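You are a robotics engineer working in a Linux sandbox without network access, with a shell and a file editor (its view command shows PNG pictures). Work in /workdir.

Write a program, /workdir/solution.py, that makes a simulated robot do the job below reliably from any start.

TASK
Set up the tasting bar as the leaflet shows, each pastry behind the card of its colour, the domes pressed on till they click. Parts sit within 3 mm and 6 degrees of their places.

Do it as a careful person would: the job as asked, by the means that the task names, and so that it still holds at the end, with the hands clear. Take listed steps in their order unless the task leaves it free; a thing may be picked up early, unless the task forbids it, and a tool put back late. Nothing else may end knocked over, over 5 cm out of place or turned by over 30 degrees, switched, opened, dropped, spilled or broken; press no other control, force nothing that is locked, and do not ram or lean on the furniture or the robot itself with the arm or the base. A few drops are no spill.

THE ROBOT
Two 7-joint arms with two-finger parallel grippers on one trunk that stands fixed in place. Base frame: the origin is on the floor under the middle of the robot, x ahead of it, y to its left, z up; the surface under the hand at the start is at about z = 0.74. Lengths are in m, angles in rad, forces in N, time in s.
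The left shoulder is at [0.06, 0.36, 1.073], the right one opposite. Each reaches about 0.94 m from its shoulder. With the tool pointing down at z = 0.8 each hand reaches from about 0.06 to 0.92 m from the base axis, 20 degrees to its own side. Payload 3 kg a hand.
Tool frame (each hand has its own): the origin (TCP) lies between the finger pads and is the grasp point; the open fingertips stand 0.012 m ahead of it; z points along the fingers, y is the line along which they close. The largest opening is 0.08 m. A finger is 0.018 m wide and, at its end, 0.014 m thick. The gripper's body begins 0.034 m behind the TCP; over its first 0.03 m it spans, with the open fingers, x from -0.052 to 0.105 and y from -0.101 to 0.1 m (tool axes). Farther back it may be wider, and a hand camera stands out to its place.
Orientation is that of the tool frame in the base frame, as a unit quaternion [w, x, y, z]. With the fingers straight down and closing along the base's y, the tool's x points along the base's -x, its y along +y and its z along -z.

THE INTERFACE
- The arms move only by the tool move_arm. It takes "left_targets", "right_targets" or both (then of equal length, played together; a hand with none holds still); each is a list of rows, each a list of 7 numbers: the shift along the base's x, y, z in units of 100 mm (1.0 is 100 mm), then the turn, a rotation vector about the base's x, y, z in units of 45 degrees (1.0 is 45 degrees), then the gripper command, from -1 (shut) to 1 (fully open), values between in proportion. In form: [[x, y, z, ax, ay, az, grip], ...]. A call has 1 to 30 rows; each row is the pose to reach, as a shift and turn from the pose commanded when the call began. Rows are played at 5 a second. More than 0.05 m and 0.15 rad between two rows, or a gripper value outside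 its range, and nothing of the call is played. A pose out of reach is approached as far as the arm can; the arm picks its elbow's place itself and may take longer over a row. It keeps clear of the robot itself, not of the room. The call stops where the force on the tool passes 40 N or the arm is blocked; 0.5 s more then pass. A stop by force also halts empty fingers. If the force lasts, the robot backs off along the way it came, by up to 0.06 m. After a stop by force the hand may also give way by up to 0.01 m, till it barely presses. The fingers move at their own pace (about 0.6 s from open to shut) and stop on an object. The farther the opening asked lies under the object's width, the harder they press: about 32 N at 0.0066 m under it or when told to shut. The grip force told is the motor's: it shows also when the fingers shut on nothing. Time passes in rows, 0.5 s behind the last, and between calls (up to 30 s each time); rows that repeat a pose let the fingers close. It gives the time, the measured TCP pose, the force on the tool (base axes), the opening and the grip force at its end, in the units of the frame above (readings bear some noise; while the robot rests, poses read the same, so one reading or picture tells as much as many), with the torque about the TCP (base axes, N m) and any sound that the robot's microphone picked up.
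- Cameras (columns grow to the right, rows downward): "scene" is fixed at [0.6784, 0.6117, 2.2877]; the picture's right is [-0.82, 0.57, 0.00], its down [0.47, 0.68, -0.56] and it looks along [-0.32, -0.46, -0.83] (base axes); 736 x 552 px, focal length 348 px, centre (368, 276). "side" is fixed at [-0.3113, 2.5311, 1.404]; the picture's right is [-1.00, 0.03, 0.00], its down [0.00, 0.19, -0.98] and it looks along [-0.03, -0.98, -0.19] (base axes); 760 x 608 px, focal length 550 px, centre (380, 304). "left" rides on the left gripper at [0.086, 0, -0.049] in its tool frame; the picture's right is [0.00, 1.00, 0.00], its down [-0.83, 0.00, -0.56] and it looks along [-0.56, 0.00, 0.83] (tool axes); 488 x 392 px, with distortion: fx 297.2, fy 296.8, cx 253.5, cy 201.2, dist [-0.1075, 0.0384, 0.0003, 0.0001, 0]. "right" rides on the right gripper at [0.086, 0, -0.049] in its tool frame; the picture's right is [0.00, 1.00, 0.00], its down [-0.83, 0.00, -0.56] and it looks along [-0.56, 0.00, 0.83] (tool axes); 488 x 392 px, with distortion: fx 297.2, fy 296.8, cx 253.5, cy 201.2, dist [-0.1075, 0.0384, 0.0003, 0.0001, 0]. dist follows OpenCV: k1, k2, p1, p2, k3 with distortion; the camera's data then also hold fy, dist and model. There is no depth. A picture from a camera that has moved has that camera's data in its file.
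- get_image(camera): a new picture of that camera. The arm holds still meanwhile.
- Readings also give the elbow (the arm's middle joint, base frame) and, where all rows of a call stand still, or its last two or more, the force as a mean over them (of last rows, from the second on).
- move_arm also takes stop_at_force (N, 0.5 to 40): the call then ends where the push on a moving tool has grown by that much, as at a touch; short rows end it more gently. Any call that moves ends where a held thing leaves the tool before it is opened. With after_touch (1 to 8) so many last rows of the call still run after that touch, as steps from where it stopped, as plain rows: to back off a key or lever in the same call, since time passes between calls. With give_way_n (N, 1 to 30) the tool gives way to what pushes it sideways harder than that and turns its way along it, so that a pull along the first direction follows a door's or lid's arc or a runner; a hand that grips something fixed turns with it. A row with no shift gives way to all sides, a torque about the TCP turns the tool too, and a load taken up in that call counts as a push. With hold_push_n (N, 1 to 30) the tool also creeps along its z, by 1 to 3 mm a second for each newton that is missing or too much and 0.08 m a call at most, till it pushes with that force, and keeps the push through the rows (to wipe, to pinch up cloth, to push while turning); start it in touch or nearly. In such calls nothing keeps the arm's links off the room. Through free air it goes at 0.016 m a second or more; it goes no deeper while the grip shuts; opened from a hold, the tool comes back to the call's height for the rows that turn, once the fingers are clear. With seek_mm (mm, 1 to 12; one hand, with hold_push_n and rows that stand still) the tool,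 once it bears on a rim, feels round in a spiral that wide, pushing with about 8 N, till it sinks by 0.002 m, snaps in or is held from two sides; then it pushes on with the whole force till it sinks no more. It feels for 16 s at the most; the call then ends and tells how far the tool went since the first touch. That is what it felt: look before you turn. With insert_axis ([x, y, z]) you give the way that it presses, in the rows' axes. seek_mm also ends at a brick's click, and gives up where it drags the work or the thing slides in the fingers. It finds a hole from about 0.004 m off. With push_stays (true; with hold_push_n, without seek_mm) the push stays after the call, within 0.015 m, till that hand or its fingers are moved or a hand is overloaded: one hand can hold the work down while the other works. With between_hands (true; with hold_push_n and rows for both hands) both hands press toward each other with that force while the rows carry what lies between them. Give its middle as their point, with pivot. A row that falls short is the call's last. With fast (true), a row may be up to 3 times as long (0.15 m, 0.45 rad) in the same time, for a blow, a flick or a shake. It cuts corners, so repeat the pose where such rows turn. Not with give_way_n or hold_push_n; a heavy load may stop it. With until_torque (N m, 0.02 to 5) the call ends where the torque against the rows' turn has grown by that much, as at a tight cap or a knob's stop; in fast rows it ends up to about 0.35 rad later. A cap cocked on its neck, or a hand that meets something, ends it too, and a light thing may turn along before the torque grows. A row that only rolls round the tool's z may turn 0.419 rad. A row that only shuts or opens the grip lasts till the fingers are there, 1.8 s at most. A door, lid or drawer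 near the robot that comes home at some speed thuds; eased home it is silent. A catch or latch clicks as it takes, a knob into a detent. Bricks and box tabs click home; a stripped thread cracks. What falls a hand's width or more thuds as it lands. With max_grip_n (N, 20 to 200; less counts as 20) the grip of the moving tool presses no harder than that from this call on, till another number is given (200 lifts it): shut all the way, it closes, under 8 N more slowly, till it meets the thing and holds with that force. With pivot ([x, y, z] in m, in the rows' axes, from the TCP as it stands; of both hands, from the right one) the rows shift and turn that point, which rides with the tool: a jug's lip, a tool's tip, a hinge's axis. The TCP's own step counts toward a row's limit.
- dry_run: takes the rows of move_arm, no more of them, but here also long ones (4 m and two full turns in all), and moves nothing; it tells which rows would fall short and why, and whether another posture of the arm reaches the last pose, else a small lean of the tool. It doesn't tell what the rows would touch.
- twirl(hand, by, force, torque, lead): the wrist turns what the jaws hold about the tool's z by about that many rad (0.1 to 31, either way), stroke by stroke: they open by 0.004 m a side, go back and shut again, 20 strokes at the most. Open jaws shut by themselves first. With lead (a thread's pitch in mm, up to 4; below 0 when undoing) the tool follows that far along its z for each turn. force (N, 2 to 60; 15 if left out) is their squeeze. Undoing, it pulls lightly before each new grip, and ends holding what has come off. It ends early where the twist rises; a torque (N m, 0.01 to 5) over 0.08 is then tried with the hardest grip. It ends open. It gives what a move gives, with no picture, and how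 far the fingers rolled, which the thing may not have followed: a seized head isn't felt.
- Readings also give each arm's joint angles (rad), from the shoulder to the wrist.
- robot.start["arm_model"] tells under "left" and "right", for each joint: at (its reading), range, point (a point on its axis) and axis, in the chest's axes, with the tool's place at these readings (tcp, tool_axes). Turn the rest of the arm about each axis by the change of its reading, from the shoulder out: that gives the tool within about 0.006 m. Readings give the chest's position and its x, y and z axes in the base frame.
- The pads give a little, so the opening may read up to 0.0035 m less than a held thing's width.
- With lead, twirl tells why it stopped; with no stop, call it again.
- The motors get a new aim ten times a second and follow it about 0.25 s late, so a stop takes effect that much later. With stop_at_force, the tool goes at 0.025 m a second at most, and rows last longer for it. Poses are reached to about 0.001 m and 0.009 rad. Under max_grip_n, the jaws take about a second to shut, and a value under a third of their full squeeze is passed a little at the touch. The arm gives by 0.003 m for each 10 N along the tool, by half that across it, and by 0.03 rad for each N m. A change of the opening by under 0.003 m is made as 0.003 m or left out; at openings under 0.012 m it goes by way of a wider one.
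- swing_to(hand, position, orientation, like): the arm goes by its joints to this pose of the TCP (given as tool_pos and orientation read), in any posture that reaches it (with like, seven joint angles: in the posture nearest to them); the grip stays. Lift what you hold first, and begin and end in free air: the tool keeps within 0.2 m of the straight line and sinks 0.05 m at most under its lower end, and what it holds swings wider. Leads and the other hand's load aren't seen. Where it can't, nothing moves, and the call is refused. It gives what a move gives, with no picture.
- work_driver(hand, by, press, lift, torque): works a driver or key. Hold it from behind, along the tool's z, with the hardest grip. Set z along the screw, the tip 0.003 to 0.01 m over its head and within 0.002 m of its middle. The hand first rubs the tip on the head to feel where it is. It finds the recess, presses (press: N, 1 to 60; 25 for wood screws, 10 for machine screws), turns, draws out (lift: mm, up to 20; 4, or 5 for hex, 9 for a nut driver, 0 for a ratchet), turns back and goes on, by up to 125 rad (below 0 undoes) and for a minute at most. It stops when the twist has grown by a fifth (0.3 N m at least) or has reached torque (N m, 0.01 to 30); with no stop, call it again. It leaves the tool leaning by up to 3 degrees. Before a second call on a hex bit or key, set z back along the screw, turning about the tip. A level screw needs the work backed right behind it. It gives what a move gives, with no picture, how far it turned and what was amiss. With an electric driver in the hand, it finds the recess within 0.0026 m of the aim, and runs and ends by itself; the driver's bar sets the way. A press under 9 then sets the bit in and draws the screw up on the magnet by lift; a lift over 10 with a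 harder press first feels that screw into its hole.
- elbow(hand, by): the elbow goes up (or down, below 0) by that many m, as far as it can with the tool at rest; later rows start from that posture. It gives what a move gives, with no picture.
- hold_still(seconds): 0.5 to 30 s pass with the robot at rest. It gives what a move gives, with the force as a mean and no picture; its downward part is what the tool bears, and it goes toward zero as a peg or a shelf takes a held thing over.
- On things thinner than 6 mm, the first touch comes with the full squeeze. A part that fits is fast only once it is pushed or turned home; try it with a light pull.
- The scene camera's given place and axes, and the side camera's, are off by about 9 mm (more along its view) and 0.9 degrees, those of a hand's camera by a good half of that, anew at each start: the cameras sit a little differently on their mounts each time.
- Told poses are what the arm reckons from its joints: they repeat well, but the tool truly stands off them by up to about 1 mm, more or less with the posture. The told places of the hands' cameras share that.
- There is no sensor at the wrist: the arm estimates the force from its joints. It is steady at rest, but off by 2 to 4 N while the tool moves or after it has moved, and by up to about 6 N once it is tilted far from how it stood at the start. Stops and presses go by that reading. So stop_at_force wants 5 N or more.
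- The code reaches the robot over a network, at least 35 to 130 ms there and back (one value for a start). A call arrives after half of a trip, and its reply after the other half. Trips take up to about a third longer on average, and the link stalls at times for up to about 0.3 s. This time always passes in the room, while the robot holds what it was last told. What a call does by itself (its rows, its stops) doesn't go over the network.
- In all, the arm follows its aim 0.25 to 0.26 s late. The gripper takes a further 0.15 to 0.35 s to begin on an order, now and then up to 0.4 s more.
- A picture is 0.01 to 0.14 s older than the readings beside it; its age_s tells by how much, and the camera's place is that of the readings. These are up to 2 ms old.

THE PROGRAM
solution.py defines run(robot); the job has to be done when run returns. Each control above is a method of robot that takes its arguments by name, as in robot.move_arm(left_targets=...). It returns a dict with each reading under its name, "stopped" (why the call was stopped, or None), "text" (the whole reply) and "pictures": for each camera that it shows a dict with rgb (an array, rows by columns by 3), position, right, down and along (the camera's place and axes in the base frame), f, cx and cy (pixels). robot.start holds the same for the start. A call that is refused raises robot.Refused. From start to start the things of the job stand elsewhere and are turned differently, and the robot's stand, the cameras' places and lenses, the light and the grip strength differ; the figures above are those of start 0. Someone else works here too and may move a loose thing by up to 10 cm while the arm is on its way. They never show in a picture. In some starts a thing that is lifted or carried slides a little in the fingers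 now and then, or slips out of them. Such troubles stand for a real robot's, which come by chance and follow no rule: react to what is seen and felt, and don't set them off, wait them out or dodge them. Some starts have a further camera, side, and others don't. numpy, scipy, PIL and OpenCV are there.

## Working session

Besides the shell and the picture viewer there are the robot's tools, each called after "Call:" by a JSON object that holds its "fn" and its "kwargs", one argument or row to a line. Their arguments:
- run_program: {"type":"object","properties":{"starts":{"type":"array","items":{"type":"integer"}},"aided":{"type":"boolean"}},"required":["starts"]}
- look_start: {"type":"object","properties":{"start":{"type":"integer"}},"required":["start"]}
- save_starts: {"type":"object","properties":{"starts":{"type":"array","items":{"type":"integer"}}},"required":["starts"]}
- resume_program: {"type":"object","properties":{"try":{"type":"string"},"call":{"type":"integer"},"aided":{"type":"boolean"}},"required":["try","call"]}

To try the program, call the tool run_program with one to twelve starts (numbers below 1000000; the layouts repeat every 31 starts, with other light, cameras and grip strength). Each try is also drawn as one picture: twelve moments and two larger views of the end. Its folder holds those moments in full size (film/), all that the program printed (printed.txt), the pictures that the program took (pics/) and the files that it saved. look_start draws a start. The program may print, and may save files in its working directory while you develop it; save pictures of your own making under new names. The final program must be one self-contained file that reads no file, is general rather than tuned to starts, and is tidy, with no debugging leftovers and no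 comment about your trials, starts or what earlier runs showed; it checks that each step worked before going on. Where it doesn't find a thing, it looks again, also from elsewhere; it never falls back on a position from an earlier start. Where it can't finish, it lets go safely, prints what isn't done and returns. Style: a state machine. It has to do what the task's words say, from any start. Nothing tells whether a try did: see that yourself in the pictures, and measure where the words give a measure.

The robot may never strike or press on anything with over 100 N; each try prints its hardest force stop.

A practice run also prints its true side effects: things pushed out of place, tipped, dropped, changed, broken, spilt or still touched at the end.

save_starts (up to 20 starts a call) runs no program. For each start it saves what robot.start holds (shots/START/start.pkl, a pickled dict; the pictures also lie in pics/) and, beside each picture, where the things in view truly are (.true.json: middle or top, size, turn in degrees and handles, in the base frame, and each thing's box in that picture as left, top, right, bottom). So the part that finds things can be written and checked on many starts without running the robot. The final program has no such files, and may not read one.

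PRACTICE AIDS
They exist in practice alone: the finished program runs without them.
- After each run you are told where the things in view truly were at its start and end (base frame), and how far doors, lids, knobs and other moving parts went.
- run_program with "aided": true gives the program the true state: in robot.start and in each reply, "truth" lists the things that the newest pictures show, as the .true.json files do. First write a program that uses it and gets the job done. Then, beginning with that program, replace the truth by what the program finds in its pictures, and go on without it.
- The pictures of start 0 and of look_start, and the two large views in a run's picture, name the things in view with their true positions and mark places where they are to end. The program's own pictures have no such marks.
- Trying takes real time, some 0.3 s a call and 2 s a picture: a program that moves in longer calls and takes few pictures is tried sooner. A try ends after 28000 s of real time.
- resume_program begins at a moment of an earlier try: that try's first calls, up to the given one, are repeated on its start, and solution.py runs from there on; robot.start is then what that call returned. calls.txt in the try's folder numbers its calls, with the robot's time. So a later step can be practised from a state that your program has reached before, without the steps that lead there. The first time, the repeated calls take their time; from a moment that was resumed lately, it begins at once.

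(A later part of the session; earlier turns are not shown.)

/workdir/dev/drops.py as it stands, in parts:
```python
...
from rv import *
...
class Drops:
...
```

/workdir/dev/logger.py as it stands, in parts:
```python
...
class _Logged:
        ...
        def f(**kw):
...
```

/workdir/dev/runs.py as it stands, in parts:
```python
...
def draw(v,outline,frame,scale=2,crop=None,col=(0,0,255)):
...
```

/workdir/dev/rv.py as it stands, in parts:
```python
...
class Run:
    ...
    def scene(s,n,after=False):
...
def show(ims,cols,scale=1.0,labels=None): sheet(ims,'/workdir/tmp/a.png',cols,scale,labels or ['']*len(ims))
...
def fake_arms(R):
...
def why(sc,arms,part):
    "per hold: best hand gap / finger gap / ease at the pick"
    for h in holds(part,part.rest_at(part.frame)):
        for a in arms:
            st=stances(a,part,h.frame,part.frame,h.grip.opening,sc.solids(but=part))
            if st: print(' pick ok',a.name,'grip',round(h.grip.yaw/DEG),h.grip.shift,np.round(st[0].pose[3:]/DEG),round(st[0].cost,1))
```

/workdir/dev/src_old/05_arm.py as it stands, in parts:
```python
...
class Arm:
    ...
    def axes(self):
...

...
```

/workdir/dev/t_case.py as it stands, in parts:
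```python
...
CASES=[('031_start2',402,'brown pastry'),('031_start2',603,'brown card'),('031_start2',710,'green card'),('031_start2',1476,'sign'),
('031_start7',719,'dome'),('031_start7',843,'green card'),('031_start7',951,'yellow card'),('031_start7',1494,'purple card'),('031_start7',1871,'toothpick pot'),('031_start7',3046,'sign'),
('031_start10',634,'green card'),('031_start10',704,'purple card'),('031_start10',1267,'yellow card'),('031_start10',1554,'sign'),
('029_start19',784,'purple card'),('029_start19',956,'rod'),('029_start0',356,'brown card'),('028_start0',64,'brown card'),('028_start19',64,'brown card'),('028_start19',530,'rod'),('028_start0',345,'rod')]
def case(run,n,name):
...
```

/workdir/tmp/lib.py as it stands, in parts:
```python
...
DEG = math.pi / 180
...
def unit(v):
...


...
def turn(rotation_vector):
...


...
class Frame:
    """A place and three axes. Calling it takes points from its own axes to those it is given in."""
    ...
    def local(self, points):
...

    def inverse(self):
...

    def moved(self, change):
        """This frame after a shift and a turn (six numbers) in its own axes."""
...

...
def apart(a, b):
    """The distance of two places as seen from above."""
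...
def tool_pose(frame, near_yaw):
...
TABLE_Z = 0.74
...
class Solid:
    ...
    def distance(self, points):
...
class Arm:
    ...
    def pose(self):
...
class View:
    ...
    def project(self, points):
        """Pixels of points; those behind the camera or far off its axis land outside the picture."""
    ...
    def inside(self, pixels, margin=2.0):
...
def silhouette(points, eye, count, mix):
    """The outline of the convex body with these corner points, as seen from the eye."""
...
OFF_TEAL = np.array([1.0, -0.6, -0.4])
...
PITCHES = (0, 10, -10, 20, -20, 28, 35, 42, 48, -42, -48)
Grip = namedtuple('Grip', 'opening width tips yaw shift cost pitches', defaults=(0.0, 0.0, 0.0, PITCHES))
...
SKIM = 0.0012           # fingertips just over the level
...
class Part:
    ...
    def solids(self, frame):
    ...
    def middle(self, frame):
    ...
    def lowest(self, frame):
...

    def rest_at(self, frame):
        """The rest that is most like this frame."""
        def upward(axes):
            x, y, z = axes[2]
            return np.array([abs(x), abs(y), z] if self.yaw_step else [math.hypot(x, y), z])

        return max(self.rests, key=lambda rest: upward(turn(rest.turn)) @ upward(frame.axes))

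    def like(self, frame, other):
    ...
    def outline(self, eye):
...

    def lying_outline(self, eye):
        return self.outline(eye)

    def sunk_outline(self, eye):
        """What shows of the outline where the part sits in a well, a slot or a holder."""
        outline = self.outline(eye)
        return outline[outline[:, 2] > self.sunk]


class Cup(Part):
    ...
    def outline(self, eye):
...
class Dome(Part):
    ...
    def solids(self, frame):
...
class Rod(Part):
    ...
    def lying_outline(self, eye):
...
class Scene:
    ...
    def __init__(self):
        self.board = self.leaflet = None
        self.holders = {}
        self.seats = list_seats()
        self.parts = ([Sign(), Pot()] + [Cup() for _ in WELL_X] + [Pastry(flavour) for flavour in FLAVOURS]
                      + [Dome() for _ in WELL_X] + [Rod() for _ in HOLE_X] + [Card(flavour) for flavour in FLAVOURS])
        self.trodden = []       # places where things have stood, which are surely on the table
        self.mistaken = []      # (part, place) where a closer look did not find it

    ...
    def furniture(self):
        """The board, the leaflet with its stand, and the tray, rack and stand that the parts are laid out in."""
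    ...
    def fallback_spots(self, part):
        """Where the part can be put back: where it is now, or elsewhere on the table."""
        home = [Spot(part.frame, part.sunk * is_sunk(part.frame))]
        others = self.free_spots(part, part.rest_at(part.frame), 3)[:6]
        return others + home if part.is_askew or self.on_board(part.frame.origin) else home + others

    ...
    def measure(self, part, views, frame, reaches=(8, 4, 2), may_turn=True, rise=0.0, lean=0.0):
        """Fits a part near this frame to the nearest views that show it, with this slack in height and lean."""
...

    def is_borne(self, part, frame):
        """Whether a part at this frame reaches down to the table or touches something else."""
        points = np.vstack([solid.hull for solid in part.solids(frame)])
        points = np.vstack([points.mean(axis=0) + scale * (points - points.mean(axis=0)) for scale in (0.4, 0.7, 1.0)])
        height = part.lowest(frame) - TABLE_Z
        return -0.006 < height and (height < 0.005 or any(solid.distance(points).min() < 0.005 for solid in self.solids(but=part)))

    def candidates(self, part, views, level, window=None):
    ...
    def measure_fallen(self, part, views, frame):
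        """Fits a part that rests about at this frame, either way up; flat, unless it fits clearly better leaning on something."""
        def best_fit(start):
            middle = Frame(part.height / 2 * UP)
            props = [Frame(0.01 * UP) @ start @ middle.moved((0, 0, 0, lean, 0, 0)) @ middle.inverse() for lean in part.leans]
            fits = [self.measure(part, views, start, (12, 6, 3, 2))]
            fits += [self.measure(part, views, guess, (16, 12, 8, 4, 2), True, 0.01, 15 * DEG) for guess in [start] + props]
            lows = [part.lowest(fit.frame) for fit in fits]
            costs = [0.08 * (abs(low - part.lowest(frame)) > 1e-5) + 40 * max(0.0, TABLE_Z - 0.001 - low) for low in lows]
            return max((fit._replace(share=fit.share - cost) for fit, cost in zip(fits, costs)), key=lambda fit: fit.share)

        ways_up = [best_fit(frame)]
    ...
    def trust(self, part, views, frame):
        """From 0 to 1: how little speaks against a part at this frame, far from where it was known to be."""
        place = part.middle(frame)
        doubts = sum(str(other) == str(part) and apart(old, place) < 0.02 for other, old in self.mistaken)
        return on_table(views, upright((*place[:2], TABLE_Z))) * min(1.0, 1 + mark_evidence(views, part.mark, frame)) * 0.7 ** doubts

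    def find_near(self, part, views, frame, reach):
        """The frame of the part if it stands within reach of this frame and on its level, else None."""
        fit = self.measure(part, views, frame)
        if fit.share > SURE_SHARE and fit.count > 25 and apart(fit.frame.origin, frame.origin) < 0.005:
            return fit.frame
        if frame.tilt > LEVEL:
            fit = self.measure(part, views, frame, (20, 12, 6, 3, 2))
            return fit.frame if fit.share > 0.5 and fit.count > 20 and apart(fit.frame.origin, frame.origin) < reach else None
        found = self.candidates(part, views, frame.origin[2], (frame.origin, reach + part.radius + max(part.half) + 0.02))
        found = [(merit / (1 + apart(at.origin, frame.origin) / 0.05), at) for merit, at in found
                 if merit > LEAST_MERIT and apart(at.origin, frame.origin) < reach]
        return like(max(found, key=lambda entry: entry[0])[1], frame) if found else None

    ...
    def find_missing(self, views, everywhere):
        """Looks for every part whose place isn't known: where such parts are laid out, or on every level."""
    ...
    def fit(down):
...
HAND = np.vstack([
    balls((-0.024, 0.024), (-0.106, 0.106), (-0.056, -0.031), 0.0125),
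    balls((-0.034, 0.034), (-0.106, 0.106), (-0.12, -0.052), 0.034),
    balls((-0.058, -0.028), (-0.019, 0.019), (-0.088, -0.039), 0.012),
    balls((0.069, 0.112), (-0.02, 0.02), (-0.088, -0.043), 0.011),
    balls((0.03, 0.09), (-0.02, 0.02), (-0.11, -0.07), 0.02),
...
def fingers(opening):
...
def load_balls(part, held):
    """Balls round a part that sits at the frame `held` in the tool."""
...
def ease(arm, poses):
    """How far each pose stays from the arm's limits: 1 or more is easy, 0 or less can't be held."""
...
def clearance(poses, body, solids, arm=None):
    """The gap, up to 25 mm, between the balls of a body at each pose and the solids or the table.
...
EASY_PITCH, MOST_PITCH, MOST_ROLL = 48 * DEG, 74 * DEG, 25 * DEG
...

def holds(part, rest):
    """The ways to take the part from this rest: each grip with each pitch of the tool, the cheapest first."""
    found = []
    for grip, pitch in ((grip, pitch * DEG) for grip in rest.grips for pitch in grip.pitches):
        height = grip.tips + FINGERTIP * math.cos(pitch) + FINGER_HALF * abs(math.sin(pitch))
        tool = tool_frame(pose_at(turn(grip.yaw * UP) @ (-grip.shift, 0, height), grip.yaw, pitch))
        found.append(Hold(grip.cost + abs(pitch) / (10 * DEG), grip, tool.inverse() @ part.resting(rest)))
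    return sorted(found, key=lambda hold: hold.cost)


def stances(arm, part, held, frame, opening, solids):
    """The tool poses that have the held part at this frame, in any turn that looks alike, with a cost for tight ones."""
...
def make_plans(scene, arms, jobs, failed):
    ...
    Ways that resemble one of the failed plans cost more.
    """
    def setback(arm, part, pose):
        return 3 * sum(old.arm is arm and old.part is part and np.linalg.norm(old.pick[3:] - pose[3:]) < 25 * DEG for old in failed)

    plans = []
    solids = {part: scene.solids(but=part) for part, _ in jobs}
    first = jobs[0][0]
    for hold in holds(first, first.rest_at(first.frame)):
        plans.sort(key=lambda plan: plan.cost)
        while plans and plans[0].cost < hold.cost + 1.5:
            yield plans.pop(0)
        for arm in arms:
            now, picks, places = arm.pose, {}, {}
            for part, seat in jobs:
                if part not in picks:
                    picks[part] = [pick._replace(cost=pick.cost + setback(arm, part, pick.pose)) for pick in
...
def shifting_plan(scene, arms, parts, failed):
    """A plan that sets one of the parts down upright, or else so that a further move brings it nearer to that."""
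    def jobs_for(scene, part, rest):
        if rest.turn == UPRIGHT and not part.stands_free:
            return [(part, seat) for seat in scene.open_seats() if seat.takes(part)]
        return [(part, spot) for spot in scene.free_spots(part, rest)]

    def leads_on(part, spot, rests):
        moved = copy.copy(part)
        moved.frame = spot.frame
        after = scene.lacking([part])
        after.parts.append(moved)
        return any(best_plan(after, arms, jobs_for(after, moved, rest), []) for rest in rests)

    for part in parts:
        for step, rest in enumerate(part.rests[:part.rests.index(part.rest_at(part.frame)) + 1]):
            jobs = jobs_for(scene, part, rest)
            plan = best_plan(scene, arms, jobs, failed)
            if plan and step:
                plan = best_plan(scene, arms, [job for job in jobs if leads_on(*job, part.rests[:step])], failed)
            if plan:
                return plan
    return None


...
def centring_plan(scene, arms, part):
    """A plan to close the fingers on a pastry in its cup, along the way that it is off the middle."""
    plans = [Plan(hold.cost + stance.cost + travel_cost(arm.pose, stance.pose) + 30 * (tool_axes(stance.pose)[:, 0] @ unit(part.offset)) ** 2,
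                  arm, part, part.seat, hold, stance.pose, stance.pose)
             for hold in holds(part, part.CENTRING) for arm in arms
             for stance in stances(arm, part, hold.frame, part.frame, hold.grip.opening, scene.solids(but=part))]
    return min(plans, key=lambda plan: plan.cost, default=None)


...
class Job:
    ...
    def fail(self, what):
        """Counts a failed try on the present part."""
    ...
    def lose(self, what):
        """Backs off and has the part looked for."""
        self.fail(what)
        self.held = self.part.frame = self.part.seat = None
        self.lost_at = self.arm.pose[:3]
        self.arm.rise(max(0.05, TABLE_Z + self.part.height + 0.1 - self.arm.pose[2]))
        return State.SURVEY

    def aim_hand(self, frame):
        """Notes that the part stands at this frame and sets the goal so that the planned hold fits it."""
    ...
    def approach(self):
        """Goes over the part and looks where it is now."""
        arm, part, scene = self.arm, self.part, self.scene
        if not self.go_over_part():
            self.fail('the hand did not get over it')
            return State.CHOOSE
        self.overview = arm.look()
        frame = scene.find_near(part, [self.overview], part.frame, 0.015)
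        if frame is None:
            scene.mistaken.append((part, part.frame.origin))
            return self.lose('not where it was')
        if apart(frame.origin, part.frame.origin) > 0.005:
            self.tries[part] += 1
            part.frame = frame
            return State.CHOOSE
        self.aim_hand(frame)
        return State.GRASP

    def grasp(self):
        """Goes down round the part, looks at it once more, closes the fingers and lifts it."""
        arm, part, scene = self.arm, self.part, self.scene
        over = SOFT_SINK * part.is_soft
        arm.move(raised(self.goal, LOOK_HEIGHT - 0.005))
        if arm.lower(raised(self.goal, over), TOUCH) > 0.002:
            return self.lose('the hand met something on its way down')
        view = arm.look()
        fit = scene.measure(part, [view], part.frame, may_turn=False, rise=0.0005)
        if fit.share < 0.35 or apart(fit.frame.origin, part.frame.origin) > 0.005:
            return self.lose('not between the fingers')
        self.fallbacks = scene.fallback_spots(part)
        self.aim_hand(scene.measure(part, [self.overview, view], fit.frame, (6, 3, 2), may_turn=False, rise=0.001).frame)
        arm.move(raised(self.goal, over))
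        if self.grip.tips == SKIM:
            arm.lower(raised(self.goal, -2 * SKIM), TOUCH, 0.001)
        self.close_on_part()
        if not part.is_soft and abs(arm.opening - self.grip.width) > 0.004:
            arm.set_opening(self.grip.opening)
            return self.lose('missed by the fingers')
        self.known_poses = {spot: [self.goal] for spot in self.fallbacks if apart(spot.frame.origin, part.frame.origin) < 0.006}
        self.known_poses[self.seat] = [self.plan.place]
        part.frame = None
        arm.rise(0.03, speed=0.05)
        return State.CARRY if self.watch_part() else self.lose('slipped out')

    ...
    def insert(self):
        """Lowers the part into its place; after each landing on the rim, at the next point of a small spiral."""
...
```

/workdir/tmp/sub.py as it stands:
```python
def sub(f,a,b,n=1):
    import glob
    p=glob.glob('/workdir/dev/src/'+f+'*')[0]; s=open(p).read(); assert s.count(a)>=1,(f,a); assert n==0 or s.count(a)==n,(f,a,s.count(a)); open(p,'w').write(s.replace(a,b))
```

View /workdir/tmp/a.png

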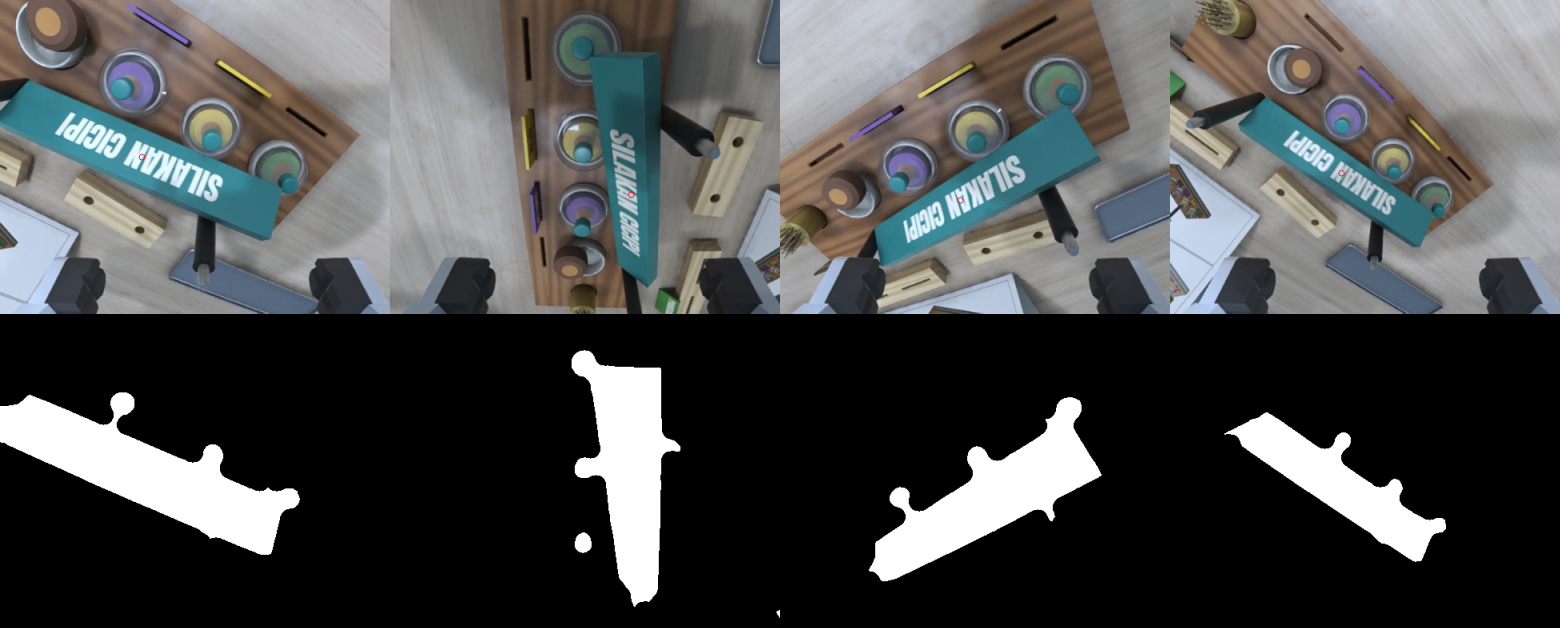

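```bash
cd /workdir && python3 tmp/dbg_fall.py 13 | grep -v "^\[ 0. 90"
```

```text
([0.426, 0.001, 0.749], -89.0, 90) 15
[0. 0. 0.] 0.0 score 0.36 [0.421 0.001 0.74 ] 92 share 0.16 87 tilt 0 err [ 2. -1. 13.] True True fill 1.00 trust 0.70 mark -0.30
[0. 0. 0.] 0.02 score 0.27 [0.433 0.001 0.76 ] 88 share 0.47 267 tilt 0 err [15. -3. 33.] False True fill 1.00 trust 0.98 mark -0.02
[0. 0. 0.] 0.055 score 0.22 [0.463 0.031 0.795] 92 share 0.26 184 tilt 16 err [41. 52. 78.] False True fill 0.27 trust 0.93 mark -0.01
[90.  0.  0.] 0.0 score 0.64 [0.427 0.001 0.74 ] 92 share 0.59 434 tilt 61 err [-1. -0.  7.] True True fill 1.00 trust 1.00 mark 0.28
[90.  0.  0.] 0.02 score 0.73 [0.433 0.001 0.76 ] 92 share 0.59 435 tilt 61 err [-1. -0.  7.] True True fill 1.00 trust 1.00 mark 0.28
[90.  0.  0.] 0.03 score 0.64 [0.436 0.001 0.77 ] 92 share 0.59 431 tilt 61 err [-1. -0.  7.] True True fill 1.00 trust 1.00 mark 0.28
[90.  0.  0.] 0.055 score 0.46 [0.448 0.001 0.795] 88 share 0.59 433 tilt 61 err [-1. -0.  7.] True True fill 1.00 trust 1.00 mark 0.28
[  0. 180.   0.] 0.0 score 0.48 [0.415 0.001 0.74 ] 92 share 0.22 117 tilt 180 err [-2. -2. 14.] True True fill 1.00 trust 1.00 mark 0.12
[  0. 180.   0.] 0.02 score 0.32 [ 0.427 -0.002  0.76 ] 92 share 0.10 53 tilt 180 err [ 7. -2. 34.] False True fill 0.79 trust 0.90 mark -0.10
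[  0. 180.   0.] 0.03 score 0.28 [0.451 0.001 0.77 ] 92 share 0.49 333 tilt 5 err [16. -2. 33.] False True fill 1.00 trust 0.98 mark -0.02
[  0. 180.   0.] 0.055 score 0.33 [ 0.457 -0.002  0.795] 92 share 0.52 329 tilt 14 err [ 9. -1. 29.] False True fill 0.99 trust 0.99 mark -0.01
```

View /workdir/tmp/a.png

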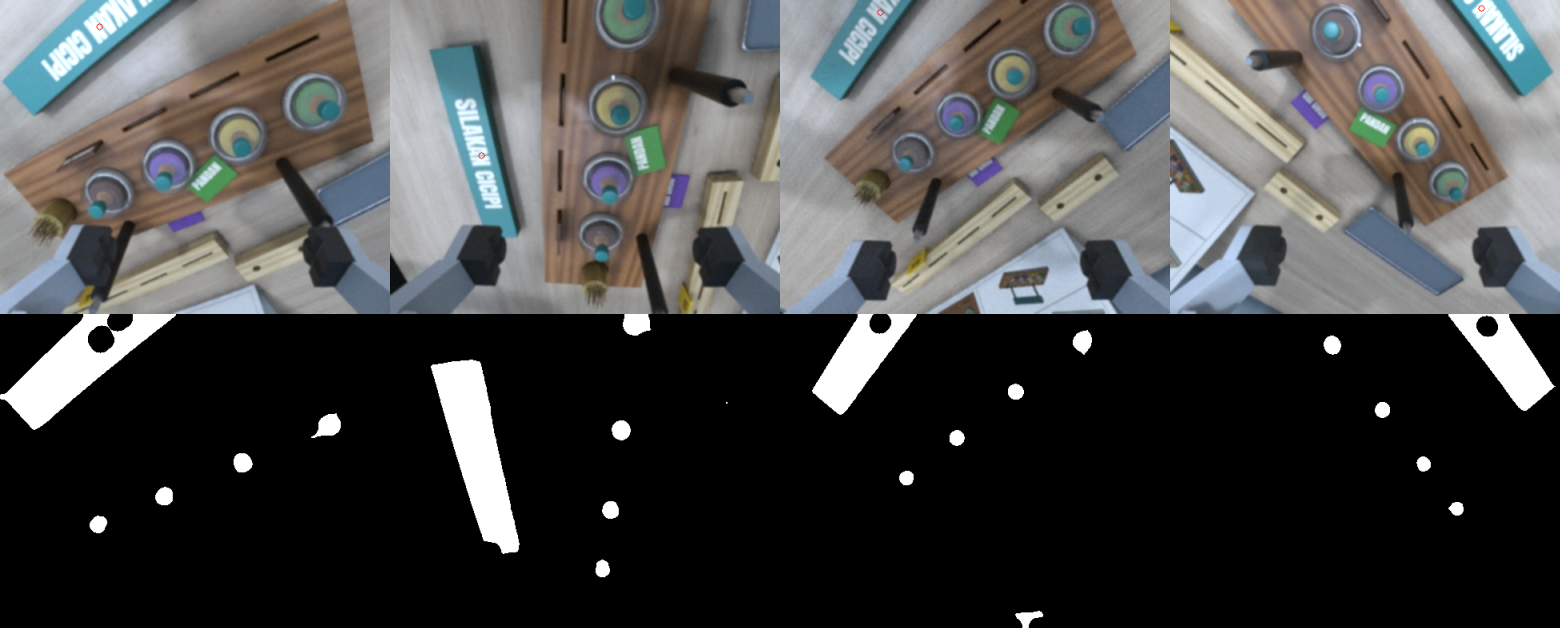

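```bash
cd /workdir && cat > tmp/e1.py <<'E'
import sys; sys.path.insert(0,'/workdir/tmp')
from sub import sub
sub('25',"""    def sunk_outline(self, eye):
        return self.outline(eye)


class Seat""","""    def lying_outline(self, eye):
        face = self.BLOCK[self.BLOCK[:, 1] * eye[1] > 0]
        return silhouette(face, eye, 240, OFF_TEAL) if abs(unit(eye)[1]) > 0.5 else self.outline(eye)

    def sunk_outline(self, eye):
        return self.outline(eye)


class Seat""")
sub('30',"""    def is_borne(self, part, frame):
        \"\"\"Whether a part at this frame reaches down to the table or touches something else.\"\"\"
        points = np.vstack([solid.hull for solid in part.solids(frame)])
        points = np.vstack([points.mean(axis=0) + scale * (points - points.mean(axis=0)) for scale in (0.4, 0.7, 1.0)])
        height = part.lowest(frame) - TABLE_Z
        return -0.006 < height and (height < 0.005 or any(solid.distance(points).min() < 0.005 for solid in self.solids(but=part)))
""","""    def touches_others(self, part, frame):
        shell = load_balls(part, frame)
        return any(np.min(solid.distance(shell[:, :3]) - shell[:, 3]) < 0.002 for solid in self.solids(but=part))

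    def is_borne(self, part, frame):
        \"\"\"Whether a part at this frame reaches down to the table or touches something else.\"\"\"
        height = part.lowest(frame) - TABLE_Z
        return -0.006 < height and (height < 0.005 or self.touches_others(part, frame))
""")
sub('30',"""            lows = [part.lowest(fit.frame) for fit in fits]
            costs = [0.08 * (abs(low - part.lowest(frame)) > 1e-5) + 40 * max(0.0, TABLE_Z - 0.001 - low) for low in lows]
            return max((fit._replace(share=fit.share - cost) for fit, cost in zip(fits, costs)), key=lambda fit: fit.share)
""","""            return max((fit._replace(share=fit.share - doubt(fit.frame)) for fit in fits), key=lambda fit: fit.share)
""")
sub('30',"""        def best_fit(start):
""","""        def doubt(found):
            is_flat, depth = abs(part.lowest(found) - part.lowest(frame)) < 1e-5, TABLE_Z - 0.001 - part.lowest(found)
            return 0.0 if is_flat else (0.08 if self.touches_others(part, found) else 0.2) + 40 * max(0.0, depth)

        def best_fit(start):
""")
E
python3 tmp/e1.py; (python3 dev/t_case.py sign 15 19 20 > tmp/o1.txt 2>&1 &  python3 dev/t_case.py card > tmp/o2.txt 2>&1; wait); cat tmp/o1.txt tmp/o2.txt
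```

```text
3 31_2 sign truth ([0.665, 0.01, 0.81], 43): t45 err[2, -1, 1] 39s NO PLAN 39s
9 31_7 sign truth ([0.482, 0.04, 0.749], 90): t90 err[0, 0, 0] 31s r28>-62[14] l-42>48[21] r0>0[4] 38s
13 31_10 sign truth ([0.426, 0.001, 0.749], 90): t90 err[1, 0, 0] 32s r20>-70[14] r-42>48[18] r-10>-10[4] 43s
15 29_19 rod truth ([0.73, 0.208, 0.829], 0): t0 err[0, 0, -15] 21s l0>0[3] 21s
19 28_19 rod truth ([0.712, 0.231, 0.805], 0): t0 err[0, -1, 0] 14s l0>0[3] 14s
20 28_0 rod truth ([0.734, -0.017, 0.805], 0): t0 err[1, 0, 0] 14s l0>0[3] 15s
1 31_2 brown card truth ([0.699, -0.228, 0.758], 14): NOT FOUND 25s 25s
2 31_2 green card truth ([0.758, -0.233, 0.754], 43): t40 err[0, 0, 0] 22s NO PLAN 23s
5 31_7 green card truth ([0.673, 0.086, 0.78], 91): t91 err[1, 0, 0] 23s NO PLAN 29s
6 31_7 yellow card truth ([0.542, 0.071, 0.747], 71): t74 err[0, 0, 0] 22s l-4>-20[21] l70>-20[43] 30s
7 31_7 purple card truth ([0.675, 0.011, 0.771], 90): t90 err[0, 0, 0] 22s NO PLAN 29s
10 31_10 green card truth ([0.614, 0.01, 0.771], 90): t90 err[-1, 0, 0] 26s NO PLAN 33s
11 31_10 purple card truth ([0.659, -0.062, 0.741], 90): t86 err[-1, 0, 3] 18s l-4>0[22] r63>-27[42] 26s
12 31_10 yellow card truth ([0.7, -0.271, 0.758], 5): t0 err[-2, 0, 1] 18s r28>28[12] 18s
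14 29_19 purple card truth ([0.748, 0.064, 0.753], 47): t44 err[0, -1, 1] 17s NO PLAN 18s
16 29_0 brown card truth ([0.621, -0.165, 0.759], 109): t110 err[2, 0, 2] 24s r2>35[24] r63>-27[20] 29s
17 28_0 brown card truth ([0.632, -0.104, 0.771], 90): t96 err[1, 0, 1] 22s r4>10[20] r63>-27[20] 28s
18 28_19 brown card truth ([0.749, -0.084, 0.753], 44): t42 err[1, 0, 1] 22s NO PLAN 23s
```

```bash
cd /workdir && cat > tmp/dbg4.py <<'E'
import sys; sys.path.insert(0,'/workdir/dev')
from t_case import *
ims=[]
for i in map(int,sys.argv[1:]):
    run,n,name=CASES[i]
    R,sc,part,views,t=case(run,n,name)
    sc.parts=[p for p in sc.parts if p.frame or p is part]; sc.find_missing(views,True); f=part.frame
    pickle.dump((f.origin,f.axes),open(f'tmp/case{i}.pkl','wb'))
    print(i,np.round(f.axes[2],2),np.round(part.middle(f),3),'rest',part.rest_at(f).turn)
    near=sorted([v for v in views if v.inside(v.project(np.array(t['centre'])),30)],key=lambda v:np.linalg.norm(v.place-t['centre']))[:3]
    ims+=[draw(v,part.outline(f.local(v.place)),f,2,400) for v in near]
    why(sc,fake_arms(R),part)
show(ims,3,1.0)
E
python3 tmp/dbg4.py 2 14 18
```

```text
2 [0.01 0.64 0.77] [ 0.758 -0.233  0.754] rest (0, 0, 0)
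14 [0.   0.69 0.72] [0.748 0.063 0.754] rest (0, 0, 0)
18 [-0.    0.67  0.74] [ 0.75  -0.084  0.754] rest (0, 0, 0)
```

View /workdir/tmp/a.png

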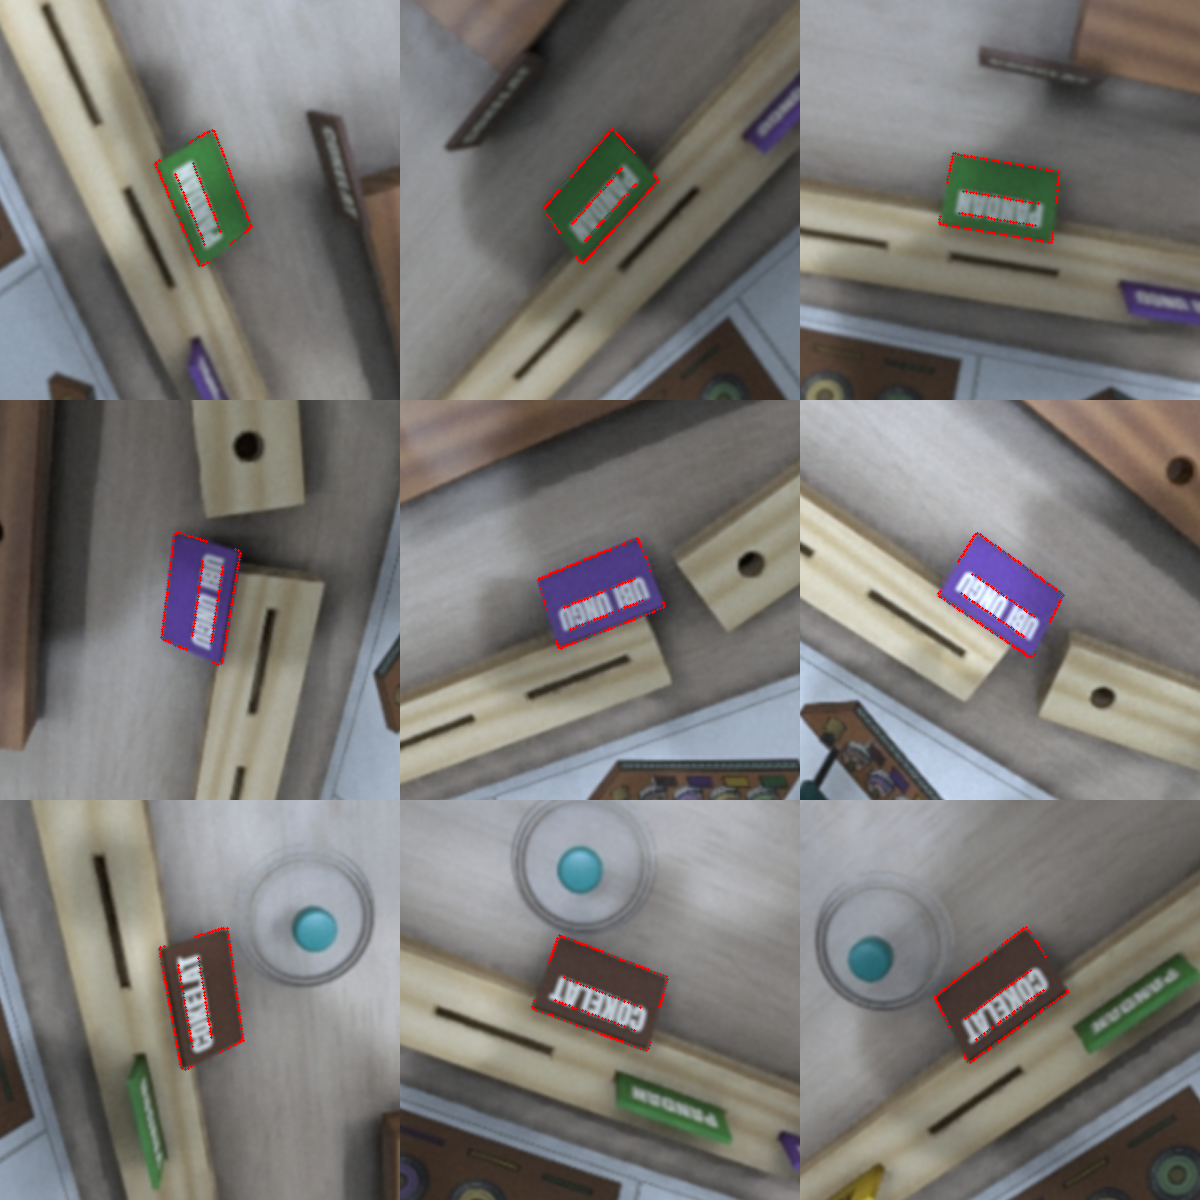

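```bash
cd /workdir && cat > tmp/e1.py <<'E'
import sys; sys.path.insert(0,'/workdir/tmp')
from sub import sub
sub('25','''    def rest_at(self, frame):
        """The rest that is most like this frame."""
''','''    def rests_near(self, frame):
        """The rest that is most like this frame, and those that are not much less so."""
''')
sub('25','''        return max(self.rests, key=lambda rest: upward(turn(rest.turn)) @ upward(frame.axes))
''','''        likeness = np.array([upward(turn(rest.turn)) @ upward(frame.axes) for rest in self.rests])
        return [self.rests[i] for i in np.argsort(-likeness) if likeness[i] > likeness.max() - 0.6]
''')
sub('30','part.rest_at(part.frame), 3)','part.rests_near(part.frame)[0], 3)')
sub('40','''def holds(part, rest):
    """The ways to take the part from this rest: each grip with each pitch of the tool, the cheapest first."""
    found = []
    for grip, pitch in ((grip, pitch * DEG) for grip in rest.grips for pitch in grip.pitches):
''','''def holds(part, rests):
    """The ways to take the part from these rests: each grip with each pitch of the tool, the cheapest first."""
    found = []
    for rest, grip, pitch in ((rest, grip, pitch * DEG) for rest in rests for grip in rest.grips for pitch in grip.pitches):
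''')
sub('40','holds(first, first.rest_at(first.frame))','holds(first, first.rests_near(first.frame))')
sub('40','part.rests[:part.rests.index(part.rest_at(part.frame)) + 1]','part.rests[:max(map(part.rests.index, part.rests_near(part.frame))) + 1]')
sub('40','holds(part, part.CENTRING)','holds(part, [part.CENTRING])')
sub('30','''        doubts = sum(str(other) == str(part) and apart(old, place) < 0.02 for other, old in self.mistaken)
''','''        doubts = sum(math.exp(-np.sum((old - place) ** 2) / 0.012 ** 2) for other, old in self.mistaken if str(other) == str(part))
''')
sub('30','* 0.7 ** doubts','* 0.75 ** doubts')
sub('30',"# (part, place) where a closer look did not find it","# (part, its middle) where the hand did not find it")
sub('30','''    def find_near(self''','''    def is_hidden(self, part, view):
        """Whether too little of a fallen part shows in this view to tell anything."""
        return part.is_askew and self.measure(part, [view], part.frame, (2,)).seen < 40

    def find_near(self''')
sub('50','''        self.fail(what)
        self.held = self.part.frame''','''        self.fail(what)
        if self.part.frame:
            self.scene.mistaken.append((self.part, self.part.middle(self.part.frame)))
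        self.held = self.part.frame''')
sub('50','''        frame = scene.find_near(part, [self.overview], part.frame, 0.015)
        if frame is None:
            scene.mistaken.append((part, part.frame.origin))
''','''        frame = part.frame if scene.is_hidden(part, self.overview) else scene.find_near(part, [self.overview], part.frame, 0.015)
        if frame is None:
''')
sub('50','''        fit = scene.measure(part, [view], part.frame, may_turn=False, rise=0.0005)
        if fit.share < 0.35 or apart(fit.frame.origin, part.frame.origin) > 0.005:
            return self.lose('not between the fingers')
        self.fallbacks = scene.fallback_spots(part)
        self.aim_hand(scene.measure(part, [self.overview, view], fit.frame, (6, 3, 2), may_turn=False, rise=0.001).frame)
''','''        self.fallbacks = scene.fallback_spots(part)
        if not scene.is_hidden(part, view):
            fit = scene.measure(part, [view], part.frame, may_turn=False, rise=0.0005)
            if fit.share < 0.35 or apart(fit.frame.origin, part.frame.origin) > 0.005:
                return self.lose('not between the fingers')
            self.aim_hand(scene.measure(part, [self.overview, view], fit.frame, (6, 3, 2), may_turn=False, rise=0.001).frame)
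''')
E
python3 tmp/e1.py; grep -n "rest_at" dev/src/* dev/*.py | cut -c1-150; sed -i 's/holds(part,part.rest_at(part.frame))/holds(part,part.rests_near(part.frame))/' dev/rv.py; sed -i 's/part.rest_at(f).turn/part.rests_near(f)[0].turn/' tmp/dbg4.py
(python3 dev/t_case.py 2 3 6 > tmp/o1.txt 2>&1 &  python3 dev/t_case.py 14 18 16 > tmp/o2.txt 2>&1; wait); cat tmp/o1.txt tmp/o2.txt
```

```text
dev/rv.py:45:    for h in holds(part,part.rest_at(part.frame)):
2 31_2 green card truth ([0.758, -0.233, 0.754], 43): t40 err[0, 0, 0] 27s r13>-27[29] 27s
3 31_2 sign truth ([0.665, 0.01, 0.81], 43): t45 err[2, -1, 1] 42s NO PLAN 42s
6 31_7 yellow card truth ([0.542, 0.071, 0.747], 71): t74 err[0, 0, 0] 25s l-4>-20[21] l70>-20[43] 34s
14 29_19 purple card truth ([0.748, 0.064, 0.753], 47): t44 err[0, -1, 1] 25s NO PLAN 29s
16 29_0 brown card truth ([0.621, -0.165, 0.759], 109): t110 err[2, 0, 2] 31s r2>35[24] r63>-27[20] 37s
18 28_19 brown card truth ([0.749, -0.084, 0.753], 44): t42 err[1, 0, 1] 30s r15>-27[14] 30s
```

```bash
cd /workdir && cat > tmp/dbg5.py <<'E'
import sys; sys.path.insert(0,'/workdir/dev')
from t_case import *
def load(i):
    run,n,name=CASES[i]
    R,sc,part,views,t=case(run,n,name)
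    sc.parts=[p for p in sc.parts if p.frame or p is part]
    fn=f'tmp/case{i}.pkl'
    if not os.path.exists(fn):
        sc.find_missing(views,True); pickle.dump((part.frame.origin,part.frame.axes),open(fn,'wb'))
    part.frame=Frame(*pickle.load(open(fn,'rb'))); part.is_askew=True
    return R,sc,part,views,t
if __name__=='__main__':
  R,sc,part,views,t=load(int(sys.argv[1])); arms=fake_arms(R)
  named=[(f'furn{k}',s) for k,s in enumerate(sc.furniture())]+[(str(p),s) for p in sc.parts if p.frame and p is not part for s in p.solids(p.frame)]
  print('u,v',np.round(sc.board.local(part.middle(part.frame))*1e3),'x-axis',np.round(sc.board.axes.T@part.frame.axes[:,0],2))
  for h in holds(part,part.rests_near(part.frame)):
    for spin in (0,math.pi):
        tf=part.frame.moved((0,0,0,0,0,spin))@h.frame.inverse(); pose=tool_pose(tf,0)
        if tf.axes[2,2]>-math.cos(MOST_PITCH) or abs(pose[5])>MOST_ROLL or (abs(pose[4])>25*DEG and h.grip.pitches==PITCHES): continue
        P=pose[None]
        hg=min((clearance(P,HAND,[s])[0],n) for n,s in named); fg=min((clearance(P,fingers(h.grip.opening),[s])[0],n) for n,s in named)
        es=[max(min(ease(a,P+[0,0,0,k*2*math.pi,0,0])[0],ease(a,P+[0,0,.06,k*2*math.pi,0,0])[0]) for k in (-1,0,1)) for a in arms]
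        print('grip',round(h.grip.yaw/DEG),h.grip.shift,h.grip.tips,'ypr',np.round(pose[3:]/DEG),'hand %.0f %s'%(hg[0]*1e3,hg[1]),'finger %.1f %s'%(fg[0]*1e3,fg[1]),'ease',np.round(es,1))
E
python3 tmp/dbg5.py 14
```

```text
u,v [121. 143.  14.] x-axis [-1.   -0.02  0.  ]
grip 90 0.0 0.0155 ypr [180. -24.  -0.] hand -35 furn4 finger -5.6 furn3 ease [-2.1 -4.7]
grip 90 0.0 0.0155 ypr [-0. 24.  0.] hand 10 furn4 finger -5.6 furn3 ease [-2.1 -4.7]
grip 90 0.0 0.0155 ypr [180. -16.  -0.] hand -25 furn4 finger -5.8 furn3 ease [-0.7 -3.4]
grip 90 0.0 0.0155 ypr [180.  -9.  -0.] hand -15 furn4 finger -5.6 furn3 ease [ 0.6 -2.2]
grip -90 0.0 0.0012 ypr [ -0. -18.   0.] hand 2 furn0 finger -2.0 furn3 ease [1.  1.8]
grip 90 0.0 0.0155 ypr [180.  -2.  -0.] hand -4 furn4 finger -5.3 furn3 ease [ 1.7 -1.1]
grip 90 0.0 0.0155 ypr [-0.  2.  0.] hand 19 rod finger -5.3 furn3 ease [ 1.7 -1.1]
grip -90 0.0 0.0012 ypr [ -0. -11.   0.] hand 16 furn0 finger -1.0 furn3 ease [1.7 1.5]
grip 90 0.0 0.0155 ypr [180.   4.  -0.] hand 7 furn4 finger -5.2 furn3 ease [ 2.6 -0.3]
grip 90 0.0 0.0155 ypr [-0. -4.  0.] hand 19 rod finger -5.2 furn3 ease [ 2.6 -0.3]
grip 90 0.0 0.0012 ypr [180.   4.  -0.] hand 19 rod finger -0.1 furn3 ease [2.4 0.6]
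grip -90 0.0 0.0012 ypr [-0. -4.  0.] hand 19 rod finger -0.1 furn3 ease [2.4 0.6]
grip -90 -0.014 0.0012 ypr [-0. 10.  0.] hand 19 rod finger -4.3 furn3 ease [ 0.9 -1.9]
grip 90 0.0 0.0012 ypr [180.  -2.  -0.] hand 14 furn4 finger 0.4 furn3 ease [ 2.6 -0.3]
grip -90 0.0 0.0012 ypr [-0.  2.  0.] hand 19 rod finger 0.4 furn3 ease [ 2.6 -0.3]
grip -90 -0.014 0.0012 ypr [-0. 17.  0.] hand 20 rod finger -4.4 furn3 ease [-0.4 -3.1]
grip -90 -0.014 0.0012 ypr [180. -71.  -0.] hand -100 furn4 finger -14.3 furn2 ease [-10.9 -12.9]
grip -90 -0.014 0.0012 ypr [-0. 24.  0.] hand 21 furn4 finger -4.6 furn3 ease [-1.7 -4.3]
grip -90 -0.014 0.0012 ypr [180. -64.  -0.] hand -94 furn4 finger -12.2 furn2 ease [ -9.7 -11.9]
```

```bash
cd /workdir && (python3 tmp/dbg5.py 5 > tmp/o1.txt & python3 tmp/dbg5.py 7 > tmp/o2.txt; wait); python3 tmp/dbg5.py 10 > tmp/o3.txt; for f in tmp/o1.txt tmp/o2.txt tmp/o3.txt; do grep -v "\-0.014" $f | awk 'NR==1 || /ypr/' | head -13; done
```

```text
u,v [-33.  41.  40.] x-axis [-0.86 -0.4   0.33]
grip 90 0.0 0.0012 ypr [-154.   -1.  -19.] hand -15 rod finger -10.5 dome ease [3.2 1.8]
grip -90 0.0 0.0012 ypr [26.  1. 19.] hand -8 rod finger -10.5 dome ease [3.2 2.2]
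grip 0 0.0 0.0012 ypr [116. -19.   1.] hand -21 rod finger -8.1 dome ease [-1.1  2.2]
grip 180 0.0 0.0012 ypr [-64.  19.  -1.] hand -21 rod finger -8.1 dome ease [3.2 1. ]
grip 90 0.0 0.0012 ypr [-157.    8.  -20.] hand -11 rod finger -9.1 dome ease [3.5 1.9]
grip 90 0.0 0.0012 ypr [-150.  -10.  -20.] hand -8 rod finger -8.8 dome ease [2.1 0.4]
grip -90 0.0 0.0012 ypr [30. 10. 20.] hand -8 rod finger -8.8 dome ease [2.1 0.4]
grip -90 0.0 0.0012 ypr [23. -8. 20.] hand 7 rod finger -9.1 dome ease [3.5 1.9]
grip 0 0.0 0.0012 ypr [116.  -9.   1.] hand -31 rod finger -8.0 dome ease [-1.2  2.1]
grip 180 0.0 0.0012 ypr [-64.   9.  -1.] hand -31 rod finger -8.0 dome ease [3.2 0.9]
grip 90 0.0 0.0012 ypr [-160.   18.  -20.] hand -7 dome finger -8.6 dome ease [2.9 0.9]
grip 90 0.0 0.0012 ypr [-147.  -20.  -21.] hand -15 rod finger -7.9 dome ease [ 0.9 -1.5]
u,v [42. 41. 31.] x-axis [ 0.91 -0.41 -0.  ]
grip 90 0.0 0.0012 ypr [-23.   0.   0.] hand -3 dome finger -13.7 dome ease [2.6 2.7]
grip -90 0.0 0.0012 ypr [157.   0.   0.] hand -3 dome finger -13.7 dome ease [1.8 2.7]
grip 0 0.0 0.0012 ypr [-113.    0.    0.] hand -3 dome finger -15.4 dome ease [ 2.6 -1. ]
grip 180 0.0 0.0012 ypr [67.  0.  0.] hand -3 dome finger -15.4 dome ease [1.  2.7]
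grip 90 0.0 0.0012 ypr [-23.  10.   0.] hand 3 dome finger -12.2 dome ease [2.8 3. ]
grip 90 0.0 0.0012 ypr [-23. -10.  -0.] hand -5 dome finger -14.6 dome ease [1.5 2.1]
grip -90 0.0 0.0012 ypr [157.  10.   0.] hand -5 dome finger -14.6 dome ease [1.5 2.1]
grip -90 0.0 0.0012 ypr [157. -10.  -0.] hand 3 dome finger -12.2 dome ease [1.8 3. ]
grip 0 0.0 0.0012 ypr [-113.   10.    0.] hand -1 dome finger -14.6 dome ease [ 2.8 -1. ]
grip 0 0.0 0.0012 ypr [-113.  -10.    0.] hand -5 dome finger -14.6 dome ease [ 2.5 -0.9]
grip 180 0.0 0.0012 ypr [67. 10. -0.] hand -5 dome finger -14.6 dome ease [1.1 2.6]
grip 180 0.0 0.0012 ypr [ 67. -10.   0.] hand -1 dome finger -14.6 dome ease [0.8 1.8]
u,v [-22.  37.  31.] x-axis [ 0.93  0.38 -0.  ]
grip 90 0.0 0.0012 ypr [15. -0. -0.] hand -3 dome finger -15.4 dome ease [2.1 2.2]
grip -90 0.0 0.0012 ypr [-165.    0.    0.] hand -3 dome finger -15.4 dome ease [2.1 2.2]
grip 0 0.0 0.0012 ypr [-75.   0.   0.] hand -3 dome finger -15.4 dome ease [2.1 0.2]
grip 180 0.0 0.0012 ypr [105.   0.   0.] hand -3 dome finger -15.4 dome ease [-1.4  2.2]
grip 90 0.0 0.0012 ypr [15. 10.  0.] hand 1 dome finger -13.9 dome ease [2.9 3.2]
grip 90 0.0 0.0012 ypr [ 15. -10.   0.] hand -5 dome finger -14.6 dome ease [1.4 1.2]
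grip -90 0.0 0.0012 ypr [-165.   10.    0.] hand -5 dome finger -14.6 dome ease [1.4 1.2]
grip -90 0.0 0.0012 ypr [-165.  -10.    0.] hand 1 dome finger -13.9 dome ease [2.9 2.6]
grip 0 0.0 0.0012 ypr [-75.  10.   0.] hand -5 dome finger -14.6 dome ease [2.9 0.3]
grip 0 0.0 0.0012 ypr [-75. -10.   0.] hand 1 dome finger -14.3 dome ease [1.4 0.1]
grip 180 0.0 0.0012 ypr [105.  10.   0.] hand -2 dome finger -14.3 dome ease [-1.5  2.6]
grip 180 0.0 0.0012 ypr [105. -10.  -0.] hand -5 dome finger -14.6 dome ease [-1.3  1.9]
```

```bash
cd /workdir && cat dev/t_lying.py; cat > tmp/e1.py <<'E'
import sys; sys.path.insert(0,'/workdir/tmp')
from sub import sub
sub('25','''                  + [Grip(width + 0.012, width, SKIM, yaw * DEG, cost=1.0) for width, yaw in ((0.05, 90), (0.05, -90), (0.036, 0), (0.036, 180))])]
''','''                  + [Grip(width + 0.01, width, SKIM, (yaw + flip) * DEG, side * reach, 1.0 + 4 * abs(side), PITCHES[:5 if side else None])
                     for width, reach, yaw in ((0.05, 0.019, 90), (0.036, 0.025, 0)) for flip in (0, 180) for side in (0, 0.6, -0.6, 1, -1)])]
''')
sub('40','''def stances(arm, part, held, frame, opening, solids):
    """The tool poses that have the held part at this frame, in any turn that looks alike, with a cost for tight ones."""
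''','''def stances(arm, part, held, frame, opening, solids, leeway=0.0):
    """The tool poses that have the held part at this frame, in any turn that looks alike, with a cost for tight ones.

    With some leeway the fingers may be tried where they might touch something.
    """
''')
sub('40','''6 * np.clip(1 - finger_gap / 0.008, 0, 1) ** 2''','''6 * np.clip(1 - finger_gap / 0.008, 0, 2) ** 2''')
sub('40','''(finger_gap > 0.0008)''','''(finger_gap > 0.0008 - leeway)''')
sub('40','''hold.grip.opening, solids[part])]
                if picks''','''hold.grip.opening, solids[part], 0.003 * part.is_askew)]
                if picks''')
E
python3 tmp/e1.py; (python3 dev/t_case.py 5 7 2 > tmp/o1.txt 2>&1 &  python3 dev/t_case.py 10 14 18 > tmp/o2.txt 2>&1; wait); cat tmp/o1.txt tmp/o2.txt
```

```text
"t_lying.py KIND REST layouts..: a part lies somewhere on its way; simulate the chain of plans"
import sys,time,random; sys.path.insert(0,'/workdir/dev')
from t_plan import *
kind=G[sys.argv[1]]; k=int(sys.argv[2]); good=0; n=0
for s in map(int,sys.argv[3:]) if sys.argv[3:] else range(31):
    rnd=random.Random(s); sc=load(s); t0=time.time()
    class R: start=pickle.load(open(f'/workdir/shots/{s}/start.pkl','rb'))
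    link=Link(R); arms=[FakeArm(link,'left'),FakeArm(link,'right')]
    for a in arms: a.pose=a.park
    seat=rnd.choice([x for x in sc.seats if x.kind is kind]); part=next(p for p in sc.parts if seat.takes(p))
    for x in sc.seats[:sc.seats.index(seat)]: sc.put(next(p for p in sc.parts if x.takes(p) and not p.seat and p is not part),x,np.zeros(3))
    if not part.frame: continue
    a,b=part.frame.origin,sc.board(seat.frame.origin); rest=part.rests[k]
    for _ in range(500):
        at=a+(b-a)*rnd.random()+[rnd.gauss(0,.04),rnd.gauss(0,.04),0]; at[2]=.74+.03*sc.on_board(at); f=upright(at,rnd.random()*6.28)@part.resting(rest)
        P=np.vstack([x.hull for x in part.solids(f)]); P=np.vstack([P.mean(0)+t*(P-P.mean(0)) for t in (0,.3,.6,1)])+.001*UP
        if all(x.distance(P).min()>0 for x in sc.solids(but=part)): break
    part.frame=f; part.is_askew=True; line='%d %s'%(s,'B' if at[2]>.75 else 'T'); n+=1
    for _ in range(7):
        jobs=[(part,seat)]; pl=next_plan(sc,arms,jobs,[]) or clearing_plan(sc,arms,jobs,[p for p in sc.parts if p.frame and not p.seat and p.stands_free],[])
        if not pl: line+=' FAIL'; break
        line+=' %s%s%d>%d[%.0f]'%(pl.part.name[:3]+':' if pl.part is not part else '',pl.arm.name[0],round(pl.pick[4]/DEG),round(pl.place[4]/DEG),pl.cost)
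        if isinstance(pl.seat,Seat): good+=1; break
        pl.part.frame=pl.seat.frame; pl.part.is_askew=pl.seat.frame.tilt>.1; line+='L' if sc.on_board(pl.seat.frame.origin) else ''
    print(line,'%.0fs'%(time.time()-t0),flush=True)
print(good,'of',n)
2 31_2 green card truth ([0.758, -0.233, 0.754], 43): t40 err[0, 0, 0] 26s r13>-27[29] 26s
5 31_7 green card truth ([0.673, 0.086, 0.78], 91): t91 err[1, 0, 0] 23s rod:l0>0[4] r-1>-20[25] l70>-20[43] 73s
7 31_7 purple card truth ([0.675, 0.011, 0.771], 90): t90 err[0, 0, 0] 23s r10>10[27] r63>-27[38] 48s
10 31_10 green card truth ([0.614, 0.01, 0.771], 90): t90 err[-1, 0, 0] 26s r10>10[26] r56>-34[35] 53s
14 29_19 purple card truth ([0.748, 0.064, 0.753], 47): t44 err[0, -1, 1] 23s l2>48[24] l63>-27[18] 44s
18 28_19 brown card truth ([0.749, -0.084, 0.753], 44): t42 err[1, 0, 1] 30s r15>-27[14] 30s
```

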